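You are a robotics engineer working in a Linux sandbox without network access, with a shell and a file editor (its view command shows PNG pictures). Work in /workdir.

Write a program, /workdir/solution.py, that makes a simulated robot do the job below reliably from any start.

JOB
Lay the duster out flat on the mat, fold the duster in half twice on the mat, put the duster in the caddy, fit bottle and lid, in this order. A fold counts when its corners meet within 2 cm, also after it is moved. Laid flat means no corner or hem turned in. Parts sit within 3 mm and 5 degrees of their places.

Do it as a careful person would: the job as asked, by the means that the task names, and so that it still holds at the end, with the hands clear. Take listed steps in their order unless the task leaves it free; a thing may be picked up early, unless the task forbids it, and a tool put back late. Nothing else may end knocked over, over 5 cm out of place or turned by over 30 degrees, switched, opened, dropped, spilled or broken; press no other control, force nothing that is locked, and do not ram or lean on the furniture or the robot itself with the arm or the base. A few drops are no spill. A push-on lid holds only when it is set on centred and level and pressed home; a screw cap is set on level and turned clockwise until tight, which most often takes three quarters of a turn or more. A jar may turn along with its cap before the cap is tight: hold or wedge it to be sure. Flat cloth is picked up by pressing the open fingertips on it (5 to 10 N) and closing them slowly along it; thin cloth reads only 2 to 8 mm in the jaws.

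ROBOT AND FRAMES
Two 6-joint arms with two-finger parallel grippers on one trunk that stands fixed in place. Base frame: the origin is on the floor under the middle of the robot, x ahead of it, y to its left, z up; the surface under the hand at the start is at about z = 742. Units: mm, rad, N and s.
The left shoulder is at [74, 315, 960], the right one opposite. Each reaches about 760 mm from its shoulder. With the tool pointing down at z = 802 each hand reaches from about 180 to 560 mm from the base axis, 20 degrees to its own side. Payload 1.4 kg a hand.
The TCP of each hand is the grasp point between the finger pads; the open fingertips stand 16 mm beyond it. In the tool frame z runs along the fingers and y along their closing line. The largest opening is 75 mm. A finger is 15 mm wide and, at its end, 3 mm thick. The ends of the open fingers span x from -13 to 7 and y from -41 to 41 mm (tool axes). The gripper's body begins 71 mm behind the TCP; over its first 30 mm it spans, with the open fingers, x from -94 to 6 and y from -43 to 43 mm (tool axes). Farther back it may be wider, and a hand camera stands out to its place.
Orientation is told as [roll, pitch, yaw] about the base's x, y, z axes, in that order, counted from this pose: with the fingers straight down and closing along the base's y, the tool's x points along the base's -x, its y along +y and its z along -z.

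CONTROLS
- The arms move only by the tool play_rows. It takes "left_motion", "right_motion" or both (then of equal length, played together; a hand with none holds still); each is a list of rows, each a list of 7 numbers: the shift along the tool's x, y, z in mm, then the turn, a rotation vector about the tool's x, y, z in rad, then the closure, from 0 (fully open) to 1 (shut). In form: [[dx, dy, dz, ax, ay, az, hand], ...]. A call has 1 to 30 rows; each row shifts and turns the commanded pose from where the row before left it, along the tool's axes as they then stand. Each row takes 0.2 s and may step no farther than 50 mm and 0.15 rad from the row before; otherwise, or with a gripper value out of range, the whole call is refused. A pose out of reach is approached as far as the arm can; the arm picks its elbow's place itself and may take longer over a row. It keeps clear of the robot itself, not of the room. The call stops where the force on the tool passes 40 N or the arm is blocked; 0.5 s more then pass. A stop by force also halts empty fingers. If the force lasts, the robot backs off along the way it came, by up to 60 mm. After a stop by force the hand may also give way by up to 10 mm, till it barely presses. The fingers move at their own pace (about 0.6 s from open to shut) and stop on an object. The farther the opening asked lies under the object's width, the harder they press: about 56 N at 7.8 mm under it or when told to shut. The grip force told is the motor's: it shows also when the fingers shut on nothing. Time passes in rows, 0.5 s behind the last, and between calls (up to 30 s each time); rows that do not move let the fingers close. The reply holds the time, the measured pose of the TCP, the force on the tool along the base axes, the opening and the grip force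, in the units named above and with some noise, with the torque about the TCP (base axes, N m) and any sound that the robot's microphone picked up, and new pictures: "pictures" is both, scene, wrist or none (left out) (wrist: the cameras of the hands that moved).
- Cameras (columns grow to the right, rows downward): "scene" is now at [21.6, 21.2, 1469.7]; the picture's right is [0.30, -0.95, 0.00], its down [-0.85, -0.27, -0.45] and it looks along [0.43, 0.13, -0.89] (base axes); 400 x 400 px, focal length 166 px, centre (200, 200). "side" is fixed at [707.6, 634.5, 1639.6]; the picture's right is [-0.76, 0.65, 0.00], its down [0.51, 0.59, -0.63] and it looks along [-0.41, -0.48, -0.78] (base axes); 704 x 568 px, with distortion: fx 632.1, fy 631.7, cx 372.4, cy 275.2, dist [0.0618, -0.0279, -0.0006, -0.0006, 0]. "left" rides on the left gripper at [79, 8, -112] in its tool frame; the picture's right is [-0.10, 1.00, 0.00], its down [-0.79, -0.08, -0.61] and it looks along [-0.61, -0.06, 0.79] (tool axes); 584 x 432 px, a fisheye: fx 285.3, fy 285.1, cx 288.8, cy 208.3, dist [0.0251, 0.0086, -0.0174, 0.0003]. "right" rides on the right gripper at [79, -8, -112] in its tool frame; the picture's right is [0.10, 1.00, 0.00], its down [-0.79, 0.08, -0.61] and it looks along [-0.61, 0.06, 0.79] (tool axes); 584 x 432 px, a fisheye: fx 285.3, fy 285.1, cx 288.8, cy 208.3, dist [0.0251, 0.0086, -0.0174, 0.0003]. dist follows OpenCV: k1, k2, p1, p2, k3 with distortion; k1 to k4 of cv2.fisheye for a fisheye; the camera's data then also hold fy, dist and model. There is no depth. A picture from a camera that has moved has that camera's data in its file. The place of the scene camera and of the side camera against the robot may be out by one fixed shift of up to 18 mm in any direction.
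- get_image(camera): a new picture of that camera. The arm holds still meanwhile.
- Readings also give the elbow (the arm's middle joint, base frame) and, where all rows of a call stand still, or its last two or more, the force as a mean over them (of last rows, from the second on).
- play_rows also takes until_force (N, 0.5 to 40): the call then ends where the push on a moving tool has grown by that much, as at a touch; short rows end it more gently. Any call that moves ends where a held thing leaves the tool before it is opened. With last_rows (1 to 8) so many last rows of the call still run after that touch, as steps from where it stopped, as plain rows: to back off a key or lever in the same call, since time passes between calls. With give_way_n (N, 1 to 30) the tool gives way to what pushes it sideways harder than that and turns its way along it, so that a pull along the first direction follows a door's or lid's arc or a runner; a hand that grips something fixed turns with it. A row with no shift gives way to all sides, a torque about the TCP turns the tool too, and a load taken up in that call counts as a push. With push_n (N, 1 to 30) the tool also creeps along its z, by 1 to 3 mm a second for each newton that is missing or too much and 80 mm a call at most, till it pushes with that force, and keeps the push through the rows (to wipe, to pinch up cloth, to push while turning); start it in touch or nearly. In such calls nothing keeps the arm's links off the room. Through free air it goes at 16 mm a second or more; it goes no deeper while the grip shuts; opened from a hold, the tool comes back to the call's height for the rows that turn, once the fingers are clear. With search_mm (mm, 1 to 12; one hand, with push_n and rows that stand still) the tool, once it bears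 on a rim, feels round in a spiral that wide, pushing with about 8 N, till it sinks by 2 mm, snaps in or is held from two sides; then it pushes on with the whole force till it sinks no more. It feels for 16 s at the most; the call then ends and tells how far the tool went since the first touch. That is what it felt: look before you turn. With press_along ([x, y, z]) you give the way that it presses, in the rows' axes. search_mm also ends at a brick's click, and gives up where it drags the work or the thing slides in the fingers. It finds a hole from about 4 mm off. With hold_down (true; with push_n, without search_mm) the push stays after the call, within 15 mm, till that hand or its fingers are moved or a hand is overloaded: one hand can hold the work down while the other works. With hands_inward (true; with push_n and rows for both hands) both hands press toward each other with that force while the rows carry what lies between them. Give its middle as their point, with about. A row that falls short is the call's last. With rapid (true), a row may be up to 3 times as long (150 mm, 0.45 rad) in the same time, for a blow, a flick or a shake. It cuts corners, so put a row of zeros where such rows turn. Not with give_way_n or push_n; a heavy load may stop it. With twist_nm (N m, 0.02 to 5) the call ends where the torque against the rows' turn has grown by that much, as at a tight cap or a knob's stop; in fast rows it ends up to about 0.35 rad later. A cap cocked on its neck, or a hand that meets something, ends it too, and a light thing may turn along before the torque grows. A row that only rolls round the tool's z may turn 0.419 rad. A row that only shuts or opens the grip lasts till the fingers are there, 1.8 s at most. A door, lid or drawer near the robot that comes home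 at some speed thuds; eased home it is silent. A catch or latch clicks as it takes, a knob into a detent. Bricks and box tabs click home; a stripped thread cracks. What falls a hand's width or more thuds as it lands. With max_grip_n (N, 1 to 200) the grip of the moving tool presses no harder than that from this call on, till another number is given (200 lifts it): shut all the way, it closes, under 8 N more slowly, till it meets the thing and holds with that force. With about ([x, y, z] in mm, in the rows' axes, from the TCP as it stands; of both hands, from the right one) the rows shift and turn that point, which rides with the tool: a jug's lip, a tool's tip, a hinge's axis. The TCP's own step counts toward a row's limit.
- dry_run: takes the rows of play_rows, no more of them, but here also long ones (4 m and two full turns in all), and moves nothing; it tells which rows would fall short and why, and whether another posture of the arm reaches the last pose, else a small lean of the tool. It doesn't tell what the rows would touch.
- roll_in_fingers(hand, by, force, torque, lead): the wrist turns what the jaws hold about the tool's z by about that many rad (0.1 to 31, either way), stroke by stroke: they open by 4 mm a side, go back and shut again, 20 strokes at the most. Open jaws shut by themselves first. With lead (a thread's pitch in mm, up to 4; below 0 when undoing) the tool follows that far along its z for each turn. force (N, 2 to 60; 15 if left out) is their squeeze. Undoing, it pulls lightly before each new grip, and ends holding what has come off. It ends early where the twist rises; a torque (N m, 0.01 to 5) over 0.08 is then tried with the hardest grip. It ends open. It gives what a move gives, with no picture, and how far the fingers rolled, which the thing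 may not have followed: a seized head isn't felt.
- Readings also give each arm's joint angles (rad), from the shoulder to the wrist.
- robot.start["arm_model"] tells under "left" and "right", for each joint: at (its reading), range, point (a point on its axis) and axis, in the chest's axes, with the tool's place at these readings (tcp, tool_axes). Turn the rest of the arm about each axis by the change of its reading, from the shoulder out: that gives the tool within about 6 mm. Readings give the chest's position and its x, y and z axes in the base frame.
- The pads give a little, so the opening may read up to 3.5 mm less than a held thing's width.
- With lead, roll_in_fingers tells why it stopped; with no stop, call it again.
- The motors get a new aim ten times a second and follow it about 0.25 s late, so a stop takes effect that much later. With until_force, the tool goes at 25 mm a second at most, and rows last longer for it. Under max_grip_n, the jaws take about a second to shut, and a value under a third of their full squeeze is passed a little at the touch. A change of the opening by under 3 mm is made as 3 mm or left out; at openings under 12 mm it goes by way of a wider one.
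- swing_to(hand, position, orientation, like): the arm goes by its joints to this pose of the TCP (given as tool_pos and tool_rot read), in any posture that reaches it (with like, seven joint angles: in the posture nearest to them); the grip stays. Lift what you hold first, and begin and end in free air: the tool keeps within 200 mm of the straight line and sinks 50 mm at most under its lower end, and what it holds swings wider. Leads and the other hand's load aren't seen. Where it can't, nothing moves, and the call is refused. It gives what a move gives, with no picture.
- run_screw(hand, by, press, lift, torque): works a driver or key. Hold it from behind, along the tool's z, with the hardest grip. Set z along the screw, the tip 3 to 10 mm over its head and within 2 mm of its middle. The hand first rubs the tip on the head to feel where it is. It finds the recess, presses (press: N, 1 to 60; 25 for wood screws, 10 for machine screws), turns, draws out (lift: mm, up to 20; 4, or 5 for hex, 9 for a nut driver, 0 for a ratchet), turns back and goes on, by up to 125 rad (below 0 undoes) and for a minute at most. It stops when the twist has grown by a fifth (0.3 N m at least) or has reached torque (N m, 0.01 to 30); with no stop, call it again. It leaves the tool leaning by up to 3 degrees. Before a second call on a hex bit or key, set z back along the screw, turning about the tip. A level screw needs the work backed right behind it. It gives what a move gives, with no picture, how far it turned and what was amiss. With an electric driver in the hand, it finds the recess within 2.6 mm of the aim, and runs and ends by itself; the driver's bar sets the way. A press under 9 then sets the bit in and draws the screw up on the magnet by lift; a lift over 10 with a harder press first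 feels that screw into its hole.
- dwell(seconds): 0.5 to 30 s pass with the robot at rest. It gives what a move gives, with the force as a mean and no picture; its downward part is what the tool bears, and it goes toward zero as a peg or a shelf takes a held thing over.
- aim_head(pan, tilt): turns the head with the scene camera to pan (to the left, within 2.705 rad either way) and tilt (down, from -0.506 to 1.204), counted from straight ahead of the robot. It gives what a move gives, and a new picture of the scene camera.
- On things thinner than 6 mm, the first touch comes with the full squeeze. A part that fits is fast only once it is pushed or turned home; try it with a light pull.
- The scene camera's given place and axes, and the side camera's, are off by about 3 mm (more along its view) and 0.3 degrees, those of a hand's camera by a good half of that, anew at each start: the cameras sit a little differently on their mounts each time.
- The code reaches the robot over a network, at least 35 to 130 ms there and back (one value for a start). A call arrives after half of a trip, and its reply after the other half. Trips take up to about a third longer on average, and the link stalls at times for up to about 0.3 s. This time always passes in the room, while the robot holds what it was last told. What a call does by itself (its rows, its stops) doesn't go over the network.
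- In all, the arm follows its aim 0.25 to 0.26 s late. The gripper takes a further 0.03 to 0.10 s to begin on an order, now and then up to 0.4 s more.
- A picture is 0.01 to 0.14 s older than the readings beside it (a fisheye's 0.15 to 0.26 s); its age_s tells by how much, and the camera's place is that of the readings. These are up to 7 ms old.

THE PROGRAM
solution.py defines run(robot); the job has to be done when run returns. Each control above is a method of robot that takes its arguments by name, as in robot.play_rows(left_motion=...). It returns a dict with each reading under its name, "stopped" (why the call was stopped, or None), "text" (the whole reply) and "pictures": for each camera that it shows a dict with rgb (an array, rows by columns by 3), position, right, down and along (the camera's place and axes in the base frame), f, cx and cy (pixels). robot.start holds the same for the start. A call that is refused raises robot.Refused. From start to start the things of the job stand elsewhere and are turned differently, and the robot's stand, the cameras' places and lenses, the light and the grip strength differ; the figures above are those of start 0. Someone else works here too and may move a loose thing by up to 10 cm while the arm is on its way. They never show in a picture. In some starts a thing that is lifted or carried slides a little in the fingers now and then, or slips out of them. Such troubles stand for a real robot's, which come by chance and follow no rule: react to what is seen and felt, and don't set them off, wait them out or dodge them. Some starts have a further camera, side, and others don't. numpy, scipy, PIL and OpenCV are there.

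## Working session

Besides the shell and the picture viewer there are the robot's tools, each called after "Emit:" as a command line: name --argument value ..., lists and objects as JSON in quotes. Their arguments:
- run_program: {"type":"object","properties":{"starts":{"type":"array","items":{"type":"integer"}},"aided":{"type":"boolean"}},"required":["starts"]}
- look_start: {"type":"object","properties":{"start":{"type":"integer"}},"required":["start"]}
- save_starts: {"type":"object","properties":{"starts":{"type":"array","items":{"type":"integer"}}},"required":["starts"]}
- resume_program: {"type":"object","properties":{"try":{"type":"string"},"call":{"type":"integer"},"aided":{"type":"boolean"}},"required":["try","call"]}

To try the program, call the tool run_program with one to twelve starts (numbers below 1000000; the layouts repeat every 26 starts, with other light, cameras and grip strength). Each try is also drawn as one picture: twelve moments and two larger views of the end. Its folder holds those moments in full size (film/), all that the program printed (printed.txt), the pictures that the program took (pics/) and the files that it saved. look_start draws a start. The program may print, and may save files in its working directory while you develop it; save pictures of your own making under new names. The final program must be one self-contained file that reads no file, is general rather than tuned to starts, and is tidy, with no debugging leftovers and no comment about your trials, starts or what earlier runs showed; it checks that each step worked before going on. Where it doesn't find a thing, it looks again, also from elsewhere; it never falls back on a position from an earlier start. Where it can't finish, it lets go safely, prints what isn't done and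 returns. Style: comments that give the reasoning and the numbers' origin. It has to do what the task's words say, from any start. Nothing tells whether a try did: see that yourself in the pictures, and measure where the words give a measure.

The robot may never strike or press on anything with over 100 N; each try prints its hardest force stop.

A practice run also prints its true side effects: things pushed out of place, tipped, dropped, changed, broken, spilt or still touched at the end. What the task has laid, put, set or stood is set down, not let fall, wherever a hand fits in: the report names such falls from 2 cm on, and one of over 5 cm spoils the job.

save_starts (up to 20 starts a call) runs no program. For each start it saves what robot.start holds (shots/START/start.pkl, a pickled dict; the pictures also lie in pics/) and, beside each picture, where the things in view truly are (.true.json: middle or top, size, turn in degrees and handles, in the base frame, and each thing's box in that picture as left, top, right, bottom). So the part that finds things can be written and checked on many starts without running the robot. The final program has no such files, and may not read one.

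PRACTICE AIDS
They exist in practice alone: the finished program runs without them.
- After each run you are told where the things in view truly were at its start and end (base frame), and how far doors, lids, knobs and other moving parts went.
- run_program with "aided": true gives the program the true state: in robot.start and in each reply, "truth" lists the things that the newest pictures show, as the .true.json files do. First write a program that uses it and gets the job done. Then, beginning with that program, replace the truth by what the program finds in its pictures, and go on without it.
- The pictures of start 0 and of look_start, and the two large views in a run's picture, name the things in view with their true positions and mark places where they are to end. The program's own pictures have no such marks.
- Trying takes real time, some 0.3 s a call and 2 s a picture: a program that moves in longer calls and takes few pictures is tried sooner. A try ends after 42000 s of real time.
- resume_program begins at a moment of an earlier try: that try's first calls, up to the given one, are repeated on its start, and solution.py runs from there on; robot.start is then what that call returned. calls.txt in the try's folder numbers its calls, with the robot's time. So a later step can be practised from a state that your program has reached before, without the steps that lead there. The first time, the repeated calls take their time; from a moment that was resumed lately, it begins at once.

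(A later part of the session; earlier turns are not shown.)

```bash
cd /workdir && ls && wc -l src/*.py && cat build.sh && cat e23.py
```

```text
av.py
build.sh
caldata.pkl
cz.py
e1.py
e10.py
e11.py
e12.py
e13.py
e14.py
e15.py
e17.py
e17b.py
e18.py
e18x.py
e19.py
e19all.py
e19r.py
e2.py
e20.py
e21.py
e22.py
e23.py
e3.py
e4.py
e5.py
e6.py
e7.py
e8.py
e9.py
ed.py
f1.py
f2.py
f3.py
f4.py
f5.py
f6.py
f7.py
f8.py
f9.py
fk.py
g1.py
hs.py
hv.py
hw.py
hx.py
kin.py
ld.py
lg.sh
lib.py
lr.sh
mock.py
mont.py
mot0.py
mres.py
mres2.py
old
pics
pp.py
pv.py
q
rc.py
rr.py
runs
rv.py
shots
show_truth.py
sm.py
solution.py
src
start0
t1.py
t10.py
t100.py
t101.py
t11.py
t12.py
t13.py
t14.py
t15.py
t16.py
t17.py
t18.py
t19.py
t2.py
t20.py
t21.py
t22.py
t23.py
t24.py
t25.py
t26.py
t27.py
t28.py
t29.py
t3.py
t30.py
t31.py
t32.py
t33.py
t34.py
t35.py
t36.py
t37.py
t38.py
t39.py
t4.py
t40.py
t41.py
t42.py
t43.py
t44.py
t45.py
t46.py
t47.py
t48.py
t49.py
t5.py
t50.py
t51.py
t52.py
t53.py
t54.py
t55.py
t56.py
t57.py
t58.py
t59.py
t6.py
t60.py
t61.py
t7.py
t70.py
t71.py
t72.py
t73.py
t8.py
t80.py
t81.py
t9.py
t90.py
t91.py
t92.py
t93.py
t94.py
t95.py
t96.py
t97.py
t98.py
t99.py
tr.py
v
vis.py
vw.py
vw2.py
x1.py
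x2.py
x3.py
   119 src/dev.py
   279 src/p01_geometry.py
   187 src/p02_camera.py
   472 src/p03_arm.py
   125 src/p04_looking.py
   205 src/p05_parts_sight.py
   180 src/p06_cloth_sight.py
   301 src/p07_pinching.py
   369 src/p08_opening.py
   491 src/p09_folding.py
   417 src/p10_parts_work.py
    38 src/p11_main.py
  3183 total
#!/bin/bash
cd /workdir
cat src/p[0-9]*.py | grep -v '#DEV$' > lib.py
if [ "$1" = dev ]; then cat src/p[0-9]*.py src/dev.py $2 > solution.py; else cp lib.py solution.py; fi
python3 -c "import ast;ast.parse(open('solution.py').read());ast.parse(open('lib.py').read())"
_run, _in, _fold0 = run, lies_in_caddy, folded
def close_looks(rig, hand, corner, out, label, n=1):
    for wish, distance in ((-UP, 200), (unit(at(-out, -0.5)), 170))[:n]:
        pts = np.array([corner + at(d, 0) for d in ((0, 0), (30, 0), (-30, 0), (0, 30), (0, -30))]) - at(15 * out, 0)
        try: look_at(rig, [hand], pts, distance, wish=wish); say('CLOSE', label, len(DEV['views']) - 1)
        except Knocked: raise
        except Failed as f: say('no close look', f)
def lies_in_caddy(rig, way):
    seen = _in(rig, way); good = gaps(rig).max() < 21; say('VERDICT seen', seen, 'true', gaps(rig).max(), DEV['V'])
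    close_looks(rig, 'right', own(rig).mean(0), unit(rig.caddy.axes[1] - rig.caddy.axes[0]), 'caddy')
    DEV['V'] = dict(smooth=1 - DEV['V']['smooth'])
    return good or DEV['t'] > 680
def folded(duster, way, folds):
    rig = DEV['rig']; box = _fold0(duster, way, folds); rough = duster.rectangle(way)
    if rig.mat.outside(duster.centre) > 0 or folds == 1: return box
    if gaps(rig).max() < 60: close_looks(rig, 'left', at(rough.place(rough.half * (-1, 1)), 748), unit(rough.axes[1] - rough.axes[0]), 'packet', 2)
    if box is None and gaps(rig).max() < 30: say('ACCEPTED by truth'); return rough
    if gaps(rig).max() > 34: say('REJECTED by truth', box is not None); return None
    return box
def run(robot):
    DEV['limit'] = 900; DEV['V'] = dict(smooth=DEV['var'] % 2)
    try: _run(Spy(robot))
    except TimeUp: say('TIME UP')
```

```bash
cd /workdir && cat src/p09_folding.py
```

```text
# ----------------------------------------------------------------------------
# Folding the duster and putting it away
#
# The first fold is draped: the duster is pinched on its middle line and lifted,
# so that its halves hang against each other, and is then laid down trailing.
# The strip that this gives would hang in flutes, so its end is laid over instead.
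# ----------------------------------------------------------------------------

FOLD_BITE = 44.0
HANG = DUSTER / 2 - FOLD_BITE / 2       # what hangs below the jaws
SLANTS = [1.1, 1.27, 1.4]
# The strip's upper half is the inner one in the second fold, and comes out of that 15 mm ahead of the
# outer. If it starts short by half of that, neither end is out by more.
LEAD = 7.0


class Drape(TwoHands):
    """The way in which both hands lift the duster by a fold and lay it down around `centre`.

    They turn it by about `slant`, so that the strip points away from the robot: only so can both get
    at its far end. It is drawn toward the side of the hand at that end, which then keeps its hold."""

    MOST = 2.4      # left to the last joint's end stop

    def __init__(self, rig, stances, centre, slant):
        super().__init__(stances)
        self.rig, self.centre, self.slant, self.far = rig, centre, slant, "left" if slant < 0 else "right"
        self.twist, self.way, across = wrap(slant + np.pi / 2 - self.line), -along(slant), along(slant + np.pi / 2)
        self.end = centre + (HANG - DUSTER / 4) * self.way
        self.strip = Square(centre, heading(self.way), (DUSTER / 4 - 2, DUSTER / 2))
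        # The run is as long as the room allows; what it has beyond HANG drags the hems straight.
        for self.run in range(240, 150, -10):
            self.start = self.end - self.run * self.way
            hems = self.start + np.outer((1, -1), across) * (self.width / 2 + 20)
            if rig.floor.outside(hems).max() < 20 and hems[:, 0].min() > 235:
                break

    def held(self, middle, height, share=1.0, swing=0.0):
        return {hand: Stance(s.tips, s.yaw, self.stances[hand].pitch, self.stances[hand].roll).swung(-swing * self.way).eased(hand)
                for hand, s in self.over(middle, height, share * self.twist, self.width + 2).items()}

    def lifting(self):
        return [(self.held(self.middle, height, 0), 16) for height in (90, HANG + 40)]

    def laying(self):
        return [(self.held(self.middle + share * (self.start - self.middle), HANG + 30, share), 24) for share in (0.33, 0.67, 1)] + \
            [(self.held(self.start + 70 * self.way, HANG - 20), 20), (self.held(self.end - 35 * self.way, 26, 1, 0.3), 20),
             (self.held(self.end, 13, 1, 0.3), 12)]

    def cost(self):
        """Of turning the hands against the cloth, leaning them, coming near things, and a short run."""
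        cost = (240 - self.run) / 100
        for stances in (self.held(self.start, HANG + 30), self.held(self.end + 30 * self.way, 13)):
            leans = [stance.lean(hand) for hand, stance in stances.items()]
            if None in leans or min(body_gap(hand, inverse(hand, *s.leant(hand, lean))[0])
                                    for (hand, s), lean in zip(stances.items(), leans)) < 0:
                return np.inf
            cost += sum(leans) + max(-self.rig.stance_gap(stances), 0) / 10
            cost += sum(abs(wrap(s.yaw - self.stances[hand].yaw - self.twist)) for hand, s in stances.items())
        return cost

    def perform(self):
        rig = self.rig
        say('drape', self.centre, 'twist', self.twist, 'way', self.way * 100, 'run', self.run, 'width', self.width, 'cost', float(self.cost())) #DEV
        rig.line(*self.lifting(), still=2)
        dev_look(rig, [], 'draped') #DEV
        if len(holding(rig)) < 2:
            raise Failed("the duster slipped out of the jaws")
        rig.line(*self.laying(), still=1)
        rig.settle(SIDE, tries=1)
        dev_look(rig, SIDE, 'laid') #DEV
        self.release(OTHER[self.far])

    def release(self, hand):
        """The ridge that was in the jaws still stands; the rear finger tips it over forward."""
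        rig = self.rig
        rig.grip({hand: 26}, still=1)
        rig.line(*[(rig.shifted([hand], at(onward * self.way, up)), step) for onward, up, step in ((42, 0, 10), (44, 45, 20), (-30, 90, 30))])
        rig.arms[hand].grip = None


def folded(duster, way, folds):
    """The rectangle of a duster with so many neat folds, its first axis toward the last one; else None.

    The layers can't be told apart from above, but where two corners miss each other, the outline
    is longer by half as much, or no rectangle."""
    box = duster.rectangle(way)
    stray = box.outside(duster.border)
    excess = 2 * box.half - ((143, 293), (143, 143))[folds - 1]
    dev_fold(DEV['rig'], duster, box, stray) #DEV
    return box if excess.min() > -12 and excess.max() < 20 and -30 < stray.min() and stray.max() < 16 else None


def strain(rig, stances):
    """How awkward {hand: stance} is: leans and turned-back yaws in rad, and more where room is short."""
    cost, angles = 0.0, {}
    for hand, stance in stances.items():
        eased = stance.eased(hand)
        lean = eased.lean(hand)
        if lean is None:
            return np.inf
        angles[hand] = inverse(hand, *eased.leant(hand, lean))[0]
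        room = rig.room_gap(hand, angles[hand])
        cost += lean + abs(wrap(eased.yaw - stance.yaw)) + max(14 - room, 0) / 25 + max(-room, 0) / 3
    return cost + max(-rig.arms_gap(angles), 0) / 4


def easiest(rig, options):
    """Of options (cost, {hand: stance}, ...), the one of least cost and strain, as (both together, its index)."""
    best = np.inf, 0
    for index in np.argsort([option[0] for option in options]):
        cost, *steps = options[index]
        if cost >= best[0]:
            break
        for stances in steps:
            cost += strain(rig, stances) / len(steps) if cost < best[0] else 0
        best = min(best, (cost, index))
    return best


def standing_corner(view, guess, hem, down):
    """Where a picture shows the corner of an upright piece of cloth near this guess; None if it doesn't.

    Its edges run about along `hem` and `down` from it. The depth is taken from their plane."""
    uv = view.project([guess, guess + 10 * hem, guess + 10 * down])
    out, radius = -unit(unit(uv[1] - uv[0]) + unit(uv[2] - uv[0])), view.focal[0] * 42 / norm(guess - view.p)
    pixels = np.vstack([np.argwhere(part)[:, ::-1] for part in blobs(view.yellow(), 300)] + [uv[:1] - radius * out])
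    pixels = pixels[np.linalg.norm(pixels - uv[0], axis=1) < radius + 1]
    tip = pixels[np.argmax(pixels @ out)] + out
    ray, normal = view.rot @ view.rays(tip)[0], np.cross(hem, down)
    return view.p + ray * ((guess - view.p) @ normal) / (ray @ normal) if norm(tip - uv[0]) < radius - 3 else None


class Doubling:
    """The way in which the strip's far end is laid over onto its near end.

    A new pinch would take only the top layer. But the `first` hand still holds the closed edge, from
    which both layers hang alike, and lifts it over the diagonal. That stands both hems on edge,
    and the `second` hand takes them by their faces beside the open corner."""

    ASTRIDE, SLIDING = 64.0, 14.0   # the second hand's openings
    CATCH = 48.0, 25.0              # where it comes astride: from the corner, and over the hems
    HOLD = 22.0, 19.0               # where it shuts
    RISE = 14.0                     # by this the corner rises in between
    BEYOND = -8.0                   # the outer layer has the longer way round the fold, and ends 9 mm behind the inner
    ARC = [(-0.35, 0.68), (0.05, 0.85), (0.45, 0.68), (0.78, 0.36), (1, 0)]     # a little inside the taut circle

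    def __init__(self, rig, strip):
        self.rig, self.first = rig, "left" if strip.axes[0][1] > 0 else "right"
        self.second, (self.width, self.length) = OTHER[self.first], 2 * strip.half
        self.across, self.way = strip.axes[0], -np.sign(strip.axes[1][0]) * strip.axes[1]
        self.origin = strip.centre - (self.length * self.way + self.width * self.across) / 2
        self.corner, self.end = self.place(7, 2, 17), self.place(self.length, 0, 0)
        self.diagonal, self.onward = unit(self.way + self.across), at(unit(self.way - self.across), 0)
        # The hems are then just taut and upright. Any higher, and the inner one would fall away from the outer.
        self.lifted = Stance(self.place(86, self.width - 83, 101), heading(-self.diagonal), 0.88)
        cost, stance, _ = self.astride(self.corner)
        hem = self.hem_from(self.corner)[0]
        self.hold = self.HOLD
        # The hems slope when they are gripped. Unless that hand then brings them level, the open edge sags in a flute.
        leans = [lean for lean in product((0.6, 0.75, 0.9), (0, 0.15, 0.3), (0.7, 0.55, 0.4, 0.25, 0.1)) if sum(lean[:2]) > 0.7]
        more, index = easiest(rig, [(np.abs(np.subtract(lean, (0.6, stance.pointing() @ hem, 0.7))) @ (0.3, 2, 0.6),
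                                     self.carried(lean, 1, 0), self.carried(lean, *self.ARC[2])) for lean in leans])
        self.lean, self.cost = leans[index], cost + more

    def place(self, onward, across, height):
        """Counted from the far end's open corner."""
        return at(self.origin + onward * self.way + across * self.across, MAT_Z + height)

    def for_second(self, options):
        cost, index = easiest(self.rig, [(cost, {self.first: self.lifted, self.second: stance}) for cost, stance in options])
        return cost, options[index][1]

    def watching(self):
        """The second hand looks at the face of the lifted end."""
        return self.for_second([(back / 200 + height / 100 - pitch, Stance(self.place(back, -back, height), heading(self.across - self.way), pitch))
                                for back, height, pitch in product((35, 55, 75), (65, 90), (0.55, 0.4, 0.25))])[1]

    def hem_from(self, corner):
        """The ways along the standing hems, and from them down into the cloth."""
        hem, diagonal = unit(self.lifted.tips - corner), at(self.diagonal, 0)
        return hem, unit(diagonal - hem * (hem @ diagonal))

    def astride(self, corner):
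        """The second hand's stances about the hems and beside the risen corner, as (cost, the one, the other)."""
        (hem, down), options, back = self.hem_from(corner), [], np.sign(cross2(self.way, self.across))
        rise = self.RISE * (self.onward + UP)
        places = corner + np.dot(self.CATCH, (hem, down)) - 5 * self.onward, corner + rise + np.dot(self.HOLD, (hem, down))
        for off, pitch, roll in product((0.2, 0.45, 0.7), (0.7, 0.55, 0.4), (0.15, 0.25)):
            stances = [Stance(tips, heading(self.diagonal) + back * off, pitch, back * roll).eased(self.second) for tips in places]
            # It must not turn while it slides, so it leans for the farther place from the start.
            lean, stance = max(((stance.lean(self.second) or 0, stance) for stance in stances), key=lambda pair: pair[0])
            rot = stance.leant(self.second, lean)[1]
            catch, hold = (stance_of(tips - rot @ (-3, 0, TIP), rot) for tips in places)
            cost = 1.5 * np.arccos(min(abs(rot[:, 1] @ self.onward), 1)) + 1.5 * abs(rot[:, 2] @ hem) + 3 * abs(rot[2, 1])
            options.append((cost, {self.first: self.lifted, self.second: catch}, {self.first: self.lifted.moved(rise), self.second: hold}))
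        cost, index = easiest(self.rig, options)
        return cost, options[index][1][self.second], options[index][2]

    def carried(self, lean, onward, up):
        """Both hands at a point of the arc, which is told in radii from the new fold.

        The roll in the first hand's jaws ends up pointing the other way, so that hand makes half a turn, as far as it can."""
        stances = {}
        for hand, (across, held), inward in zip((self.first, self.second), ((self.width - 17, 15), self.hold),
                                                (-lean[0] * self.across, lean[1] * self.across)):
            radius = self.length / 2 - held
            tips = self.end[:2] + (onward * radius + max(onward, 0) * self.BEYOND - self.length / 2) * self.way + across * self.across
            yaw = wrap(heading(inward if hand == self.first else self.across) - bearing(hand, tips)) - (hand == self.first) * SIDE[hand] * onward * np.pi / 2
            stance = Stance(at(tips, MAT_Z + 18 + up * (radius - 12)), bearing(hand, tips) + np.clip(yaw, -1.85, 1.85))
            stances[hand] = stance.swung(inward - (hand == self.second) * lean[2] * max(onward, 0) * self.way)
        return stances

    def take_hems(self):
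        """The second hand finds the standing corner, and shuts on the hems beside it."""
        rig, arm = self.rig, self.rig.arms[self.second]
        rig.line(({self.second: self.watching()}, 25), still=3)
        corner = standing_corner(rig.look(self.second), self.corner, *self.hem_from(self.corner))
        dev_at(self, 'lifted', [], corner) #DEV
        if corner is None:
            return False
        (hem, down), (cost, stance, risen) = self.hem_from(corner), self.astride(corner)
        if cost > 6:
            return False
        arm.grip, above = Grip(None, stance, self.ASTRIDE, np.zeros(2), cost), {self.second: stance.moved(-62 * down)}
        rig.line((above, 22), still=1)
        rig.line(({self.second: stance.moved(-24 * down)}, 14), ({self.second: stance}, 10), still=1)
        rig.settle([self.second], tries=2)
        dev_at(self, 'astride', [self.second], 'err', (arm.tips() - stance.tips).round().tolist(), 'cost', float(cost), 'level', float(arm.pose()[1][:, 2] @ hem), 'askew', float(np.arccos(abs(arm.pose()[1][:, 1] @ np.cross(hem, down)))), 'roll', float(arm.pose()[1][2, 1])) #DEV
        # Between the nearly shut jaws the layers can't fall apart, so the first hand can draw the corner up clear of the strip.
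        rig.rub({self.second: 5 * self.onward}, {self.second: self.SLIDING}, 0, 5)
        dev_at(self, 'loose', []) #DEV
        rig.line((risen, 5), still=1)
        rig.settle(SIDE, tries=2)
        corner = corner + rig.arms[self.first].tips() - self.lifted.tips
        self.hold = (arm.tips() - corner) @ hem, (arm.tips() - corner) @ down
        dev_at(self, 'slid', [self.second], np.array(self.hold)) #DEV
        rig.grip({self.second: 0})
        dev_at(self, 'shut', []) #DEV
        if self.second in holding(rig) and arm.width < 6:   # more than that is a wad
            return True
        rig.grip({self.second: self.ASTRIDE / 2})
        rig.line(({**above, self.first: self.lifted}, 14))
        rig.grip({self.second: self.ASTRIDE})
        arm.grip = None
        return False

    def perform(self):
        rig = self.rig
        say('doubling', self.first, 'cost', float(self.cost), 'lean', self.lean, 'origin', self.origin, 'way', self.way * 100) #DEV
        rig.arms[self.second].closure = 1 - self.ASTRIDE / OPENING
        rig.swing({self.second: self.watching()})
        dev_at(self, 'before', []) #DEV
        low = rig.arms[self.first].stance
        half_way = {self.first: Stance(self.place(45, self.width - 48, 60), heading(-self.across - 2 * self.way), 0.55)}
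        rig.line((half_way, 14), ({self.first: self.lifted}, 14), still=1)
        rig.settle([self.first], tries=2)
        if not any(self.first in holding(rig) and self.take_hems() for _ in range(2)):
            rig.line(({self.second: self.watching()}, 25))
            rig.line((half_way, 14), ({self.first: low}, 12))
            let_go(rig, [self.first], 10)
            raise Failed("the hand got no hold on both hems")
        legs = [(self.carried(self.lean, *point), 15) for point in self.ARC]
        rig.line(*legs[:2], still=3)
        if len(holding(rig)) < 2:
            raise Failed("the duster slipped out of the jaws")
        # The pinch has shifted the strip a little, so its near corner is looked for anew.
        corners = [c.tip for c in Sighting(rig.look(self.second), self.end, 80).corners
                   if c.out @ unit(self.way - self.across) > 0.75 and norm(c.tip - self.end) < 45]
        self.end = min(corners, key=lambda tip: norm(tip - self.end), default=self.end)
        dev_at(self, 'top', [], len(corners), self.end) #DEV
        rig.line(*[(self.carried(self.lean, *point), step) for point, step in zip(self.ARC[2:], (15, 12, 8))], still=1)
        rig.settle(SIDE, tries=2)
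        dev_at(self, 'laid', [self.second]) #DEV
        # What stood in the jaws springs forward and flat as they make way.
        rig.grip(dict.fromkeys(SIDE, 26), still=1)
        rig.line((rig.shifted(SIDE, at(28 * self.way, 8)), 8), (rig.shifted(SIDE, at(24 * self.way, 90)), 25))
        for arm in rig.arms.values():
            arm.grip = None


def fold_grips(rig, duster):
    """Grips on the middles of the side hems. Both hands face right, so that they can turn on with the duster.

    Jaws that are turned against a hem shift the two halves along the fold as they shut. That makes
    up for any shear that the duster has, and gives the upper half its LEAD."""
    near_right, far_right, far_left, near_left = duster.quad(duster.rectangle(rig.floor.axes[0]))
    middles = {"left": (near_left + far_left) / 2, "right": (near_right + far_right) / 2}
    fold, choices = unit(middles["left"] - middles["right"]), []
    shear = (far_left - near_left + far_right - near_right) @ fold / 2
    for hand, side in SIDE.items():
        spot, grips = Spot(middles[hand], side * fold), {}
        for skew in np.arange(-0.5, 0.51, 0.05):
            stance = stance_at(rig, hand, at(middles[hand] - (15 + 12 * abs(skew)) * spot.out, MAT_Z), heading(-fold) + skew)
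            if stance:
                grips[np.sin(skew) * FOLD_BITE] = Grip(spot, stance, FOLD_BITE, np.zeros(2), (stance.pitch / 0.25)**2)
        choices.append(grips.items())
    # What the two hands differ by stays as slack in the lower half.
    pairs = [(((shear - (a + b) / 2 - LEAD) / 4)**2 + ((a - b) / 18)**2 + left.cost + right.cost, a, b, left, right)
             for (a, left), (b, right) in product(*choices)]
    if not pairs:
        raise Failed("the duster's hems are out of reach")
    best = min(pairs, key=lambda pair: pair[0])
    say('SKEW shear', float(shear), 'shifts', float(best[1]), float(best[2]), 'lead', float(shear - (best[1] + best[2]) / 2), 'pitch', best[3].stance.pitch, best[4].stance.pitch) #DEV
    return dict(zip(SIDE, best[3:]))


def plan_drape(rig, grips):
    """The drape from these grips that leaves the second fold easy."""
    drapes, best = [], (np.inf, None)
    for slant in rig.floor.yaw + np.array(SLANTS):
        extent = DUSTER / 2 * np.abs(left_of(along(slant))) + DUSTER / 4 * np.abs(along(slant))
        for centre in {tuple(rig.floor.nearest(wish, extent - 5).round()) for wish in product((415, 430, 445), (-110, -50, 0, 50, 110))}:
            drape = Drape(rig, {hand: grip.stance for hand, grip in grips.items()}, np.array(centre), slant)
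            drapes.append((drape.cost(), drape))
    for cost, drape in sorted(drapes, key=lambda pair: pair[0]):
        if cost + 2 < best[0]:    # no second fold comes cheaper than that
            best = min(best, (cost + Doubling(rig, drape.strip).cost, drape), key=lambda pair: pair[0])
    if best[1] is None:
        raise Failed("there is no room to fold the duster")
    say('plan', float(best[0]), [(h, g.stance.tips, round(g.stance.yaw, 2), round(g.stance.pitch, 1)) for h, g in grips.items()]) #DEV
    return best[1]


def fold_twice(rig, duster):
    """Both hands fold the flat duster; gives the packet as it should now lie."""
    grips = fold_grips(rig, duster)
    plan = plan_drape(rig, grips)
    if len(pinch(rig, grips)) < 2:
        raise Failed("the hands got no hold on the duster's hems")
    drape = Drape(rig, {hand: arm.stance for hand, arm in rig.arms.items()}, plan.centre, plan.slant)
    drape.perform()
    views = look_at(rig, [OTHER[drape.far]], spread_over(drape.strip, MAT_Z), 320) + [rig.look(drape.far)]
    duster = Duster(views, drape.centre)
    duster.border = duster.border[np.linalg.norm(duster.border - rig.arms[drape.far].tips()[:2], axis=1) > 70]
    strip = folded(duster, drape.way, 1)
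    save_state(rig, '1_%d' % DEV['calls']) #DEV
    if strip is None or drape.far not in holding(rig):
        drape.release(drape.far)
        raise Failed("the first fold is not neat")
    doubling = Doubling(rig, strip)
    doubling.perform()
    return Square(doubling.place(0.75 * doubling.length, doubling.width / 2, 0), heading(-doubling.way), DUSTER / 4)


def gather_edge(rig, packet):
    """The right hand takes the folded duster by its closed edge, while a left fingertip holds it down.

    One finger stands on the top layer, and the other is drawn to it along the mat, so that every layer rises between them."""
    arm, out, bite, force = rig.arms["right"], -packet.axes[1], 72, 5
    edge = packet.place((0, -packet.half[1]))

    def stance(width):
        roll = np.arcsin(12 / max(width, 28))     # the four layers are 12 mm thick
        return Stance(at(edge - (bite - 9) * out, MAT_Z) + width / 2 * at(np.cos(roll) * out, np.sin(roll)), packet.yaw, 0, roll)

    stops = {Stance(at(edge - 100 * out, MAT_Z + 12), packet.yaw + off).swung(lean * out): abs(lean - 0.6) + 0.2 * abs(off)
             for lean, off in product((0.45, 0.6, 0.75, 0.9), (0, 0.5, -0.5, 1))}
    cost, index = easiest(rig, [(cost, *({"left": stop, "right": stance(width)} for width in (bite, 8))) for stop, cost in stops.items()])
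    stop, spot = [*stops][index], Spot(edge, out, raised=True)
    say('backstop', float(cost), stop.tips, stop.yaw, stop.pitch, stop.roll) #DEV
    rig.arms["left"].closure, arm.closure, arm.grip = 1.0, 1 - bite / OPENING, Grip(spot, stance(bite), bite, np.zeros(2), 0)
    rig.swing({"left": stop.moved(60 * UP), "right": stance(bite).moved(at(10 * out, 70))}, still=3)
    if find_again(rig.look("right"), spot) is None:
        raise Failed("the duster is no longer where it was")
    rig.line(({"left": stop.moved(14 * UP), "right": stance(bite).moved(12 * UP)}, 20), still=1)
    rig.settle(SIDE, tries=2)
    rig.line(({"left": stop, "right": stance(bite)}, 7))
    rig.press(["left"], PRESS, still=0)
    commands = []
    for row, width in enumerate((bite, bite, bite, 65, 57, 50, 42, 33, 25, 16, 0, 0)):
        arm.stance, friction = stance(max(width, 8)), 0.7 * (width < bite)
        angles = arm.pushing(arm.stance.pose("right"), force * at(-friction * out, -1), (-3, -max(width, 8) / 2, TIP))
        commands.append((angles + (0, 0, 0, 0, 0, 0.002 * (row % 2)), 1 - width / OPENING))    # see Rig.rub
    rig.play({"right": commands}, still=2)
    dev_pk(rig, 'shut', ['right'], out) #DEV
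    rise(rig, ["left"])
    if "right" not in holding(rig) or arm.width < 3:    # that would be the top layer alone
        let_go(rig, ["right"], 0)
        raise Failed("the hand got no hold on the folded duster")
    rig.line((rig.shifted(["right"], at(20 * out, 16)), 8))
    park(rig, ["left"])


def put_away(rig, packet):
    """Takes the folded duster by its closed edge, and trails it over the caddy's rim.

    Held there, its layers can neither slide nor swing on each other. Hanging free
    it would droop and lose its shape, so its tail stays down all the way."""
    hand, caddy, out, way = "right", rig.caddy, -packet.axes[1], -rig.caddy.axes[1]
    dev_pk(rig, 'before', [], out) #DEV
    gather_edge(rig, packet)
    dev_pk(rig, 'held', [hand], out) #DEV
    # Its corners lag behind the turn, toward the robot.
    stance, middle = rig.arms[hand].stance, caddy.place((8, 0))
    start, entry, share = stance.tips[:2], middle - (RIM_HALF + 10) * way, np.linspace(0, 1, 13)[1:, None]
    pull = 0.25 * norm(entry - start)
    curve = (1 - share)**2 * (start + share * (2 * start + 3 * pull * out)) + share**2 * ((3 - 2 * share) * entry - 3 * (1 - share) * pull * way)
    tail, legs = start - 70 * out, []
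    for place in [*curve, *np.linspace(entry, middle + 27 * way, 10)[1:]]:
        ahead = unit(place - tail)
        tail, past = place - 70 * ahead, (place - middle) @ way + RIM_HALF
        z = np.interp(past, (-130, -30, 35, 80, 107, 123), (765, 818, 818, 798, 772, 757))
        legs.append(({hand: Stance(at(place, z), wrist_yaw(hand, place, stance.yaw + wrap(heading(ahead) - heading(out))))}, 12))
    rig.line(*legs[:12], still=1); dev_pk(rig, 'entry', [], way); legs = legs[12:] #DEV
    rig.line(*legs, still=1)
    dev_pk(rig, 'inside', [hand], way) #DEV
    if hand not in holding(rig):
        raise Failed("the duster slipped out of the jaws")
    if DEV['V'].get('smooth'): rig.rub({hand: at(28 * way, -2)}, {hand: 64}, 2.5, 7); rise(rig, [hand]); return way #DEV
    rig.rub({hand: at(6 * way, 2)}, {hand: 24}, 0, 3)
    rig.line((rig.shifted([hand], at(6 * way, 14)), 8), (rig.shifted([hand], 110 * UP), 30))
    rig.arms[hand].grip = None
    return way


def smooth_in_caddy(rig, duster):
    """A fingertip draws the loose corners a little toward the caddy's corner, which spreads the ridge that the jaws have left."""
    arm, caddy = rig.arms["right"], rig.caddy
    way = unit(caddy.axes[1] - caddy.axes[0])
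    corner = duster.border[np.argmax(duster.border @ way)]
    start, shift = caddy.nearest(corner - 30 * way, 26), caddy.nearest(corner + 30 * caddy.axes[1], 14) - corner
    stance = Stance(at(start, FLOOR_Z + 11), wrist_yaw("right", start, heading(-way))).swung(0.15 * way)
    say('SMOOTH', caddy.local(corner), caddy.local(corner + shift)) #DEV
    rig.swing({"right": stance.raised_to(RIM_Z + 50)})
    rig.line(({"right": stance.moved(14 * UP)}, 20), still=1)
    rig.settle(["right"], tries=1)
    rig.line(({"right": stance}, 10))
    rig.press(["right"], 5)
    rig.slide([{"right": shift}], 5, 0.3, exact=True)
    rise(rig, ["right"])


def look_into_caddy(rig):
    view = look_at(rig, ["right"], spread_over(rig.caddy, 770), 330)[0]
    return view, Duster([view], rig.caddy.centre, 200)


def lies_in_caddy(rig, way):
    """Still folded, and wholly below and within the rim, so that the lid will fit."""
    view, duster = look_into_caddy(rig)
    dev_pk(rig, 'free', [], way) #DEV
    smooth_in_caddy(rig, duster)
    view, duster = look_into_caddy(rig)
    at_rim = view.on_plane(view.project(np.c_[duster.border, np.full(len(duster.border), CLOTH_Z)]), RIM_Z)
    say('in caddy', float(rig.caddy.outside(at_rim).max())) #DEV
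    dev_pk(rig, 'after', [], way) #DEV
    return folded(duster, way, 2) is not None and rig.caddy.outside(at_rim).max() < 2


def stow_duster(rig):
    """Opens, folds and stows the duster. Each step starts from a new look, and a fold that is not neat is undone."""
    opener, work = Opener(rig), work_square(rig)
    packet, strayed, misses = None, False, 0
    packet = DEV.pop('resume', None) #DEV
    for _ in range(70):
        try:
            expected, packet = packet, None
            if expected:
                park(rig, ["left"])
                locate_caddy(rig)
            square = Square(expected.centre, expected.yaw, 100) if expected else Square(work.centre, work.yaw, work.half + 30)
            duster = None if strayed else survey(rig, SIDE, square, 320 if expected else 420)
            if duster is None or rig.mat.outside(duster.centre) > 0:
                strayed = False
                fetch(rig)
                continue
            packet = folded(duster, expected.axes[0], 2) if expected and misses < 3 else None
            misses = misses + 1 if packet else 0
            if not packet: dev_round(rig, duster) #DEV
            if expected and not packet and DEV.get('once'): raise TimeUp() #DEV
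            if packet or opener.is_done(duster): save_state(rig, '%d_%d' % (2 * bool(packet), DEV['calls'])) #DEV
            if packet:
                way = put_away(rig, packet)
                if lies_in_caddy(rig, way):
                    return
                if DEV.get('once'): raise TimeUp() #DEV
                packet, strayed = None, True
            elif opener.is_done(duster):
                opener = Opener(rig)
                packet = fold_twice(rig, duster)
            else:
                opener.step(duster)
        except Failed as failure:
            print("while handling the duster:", failure)
            say('FAILED', failure) #DEV
            if DEV.get('once'): raise TimeUp() #DEV
            retreat(rig)
    raise Failed("the duster is not folded and in the caddy")
```

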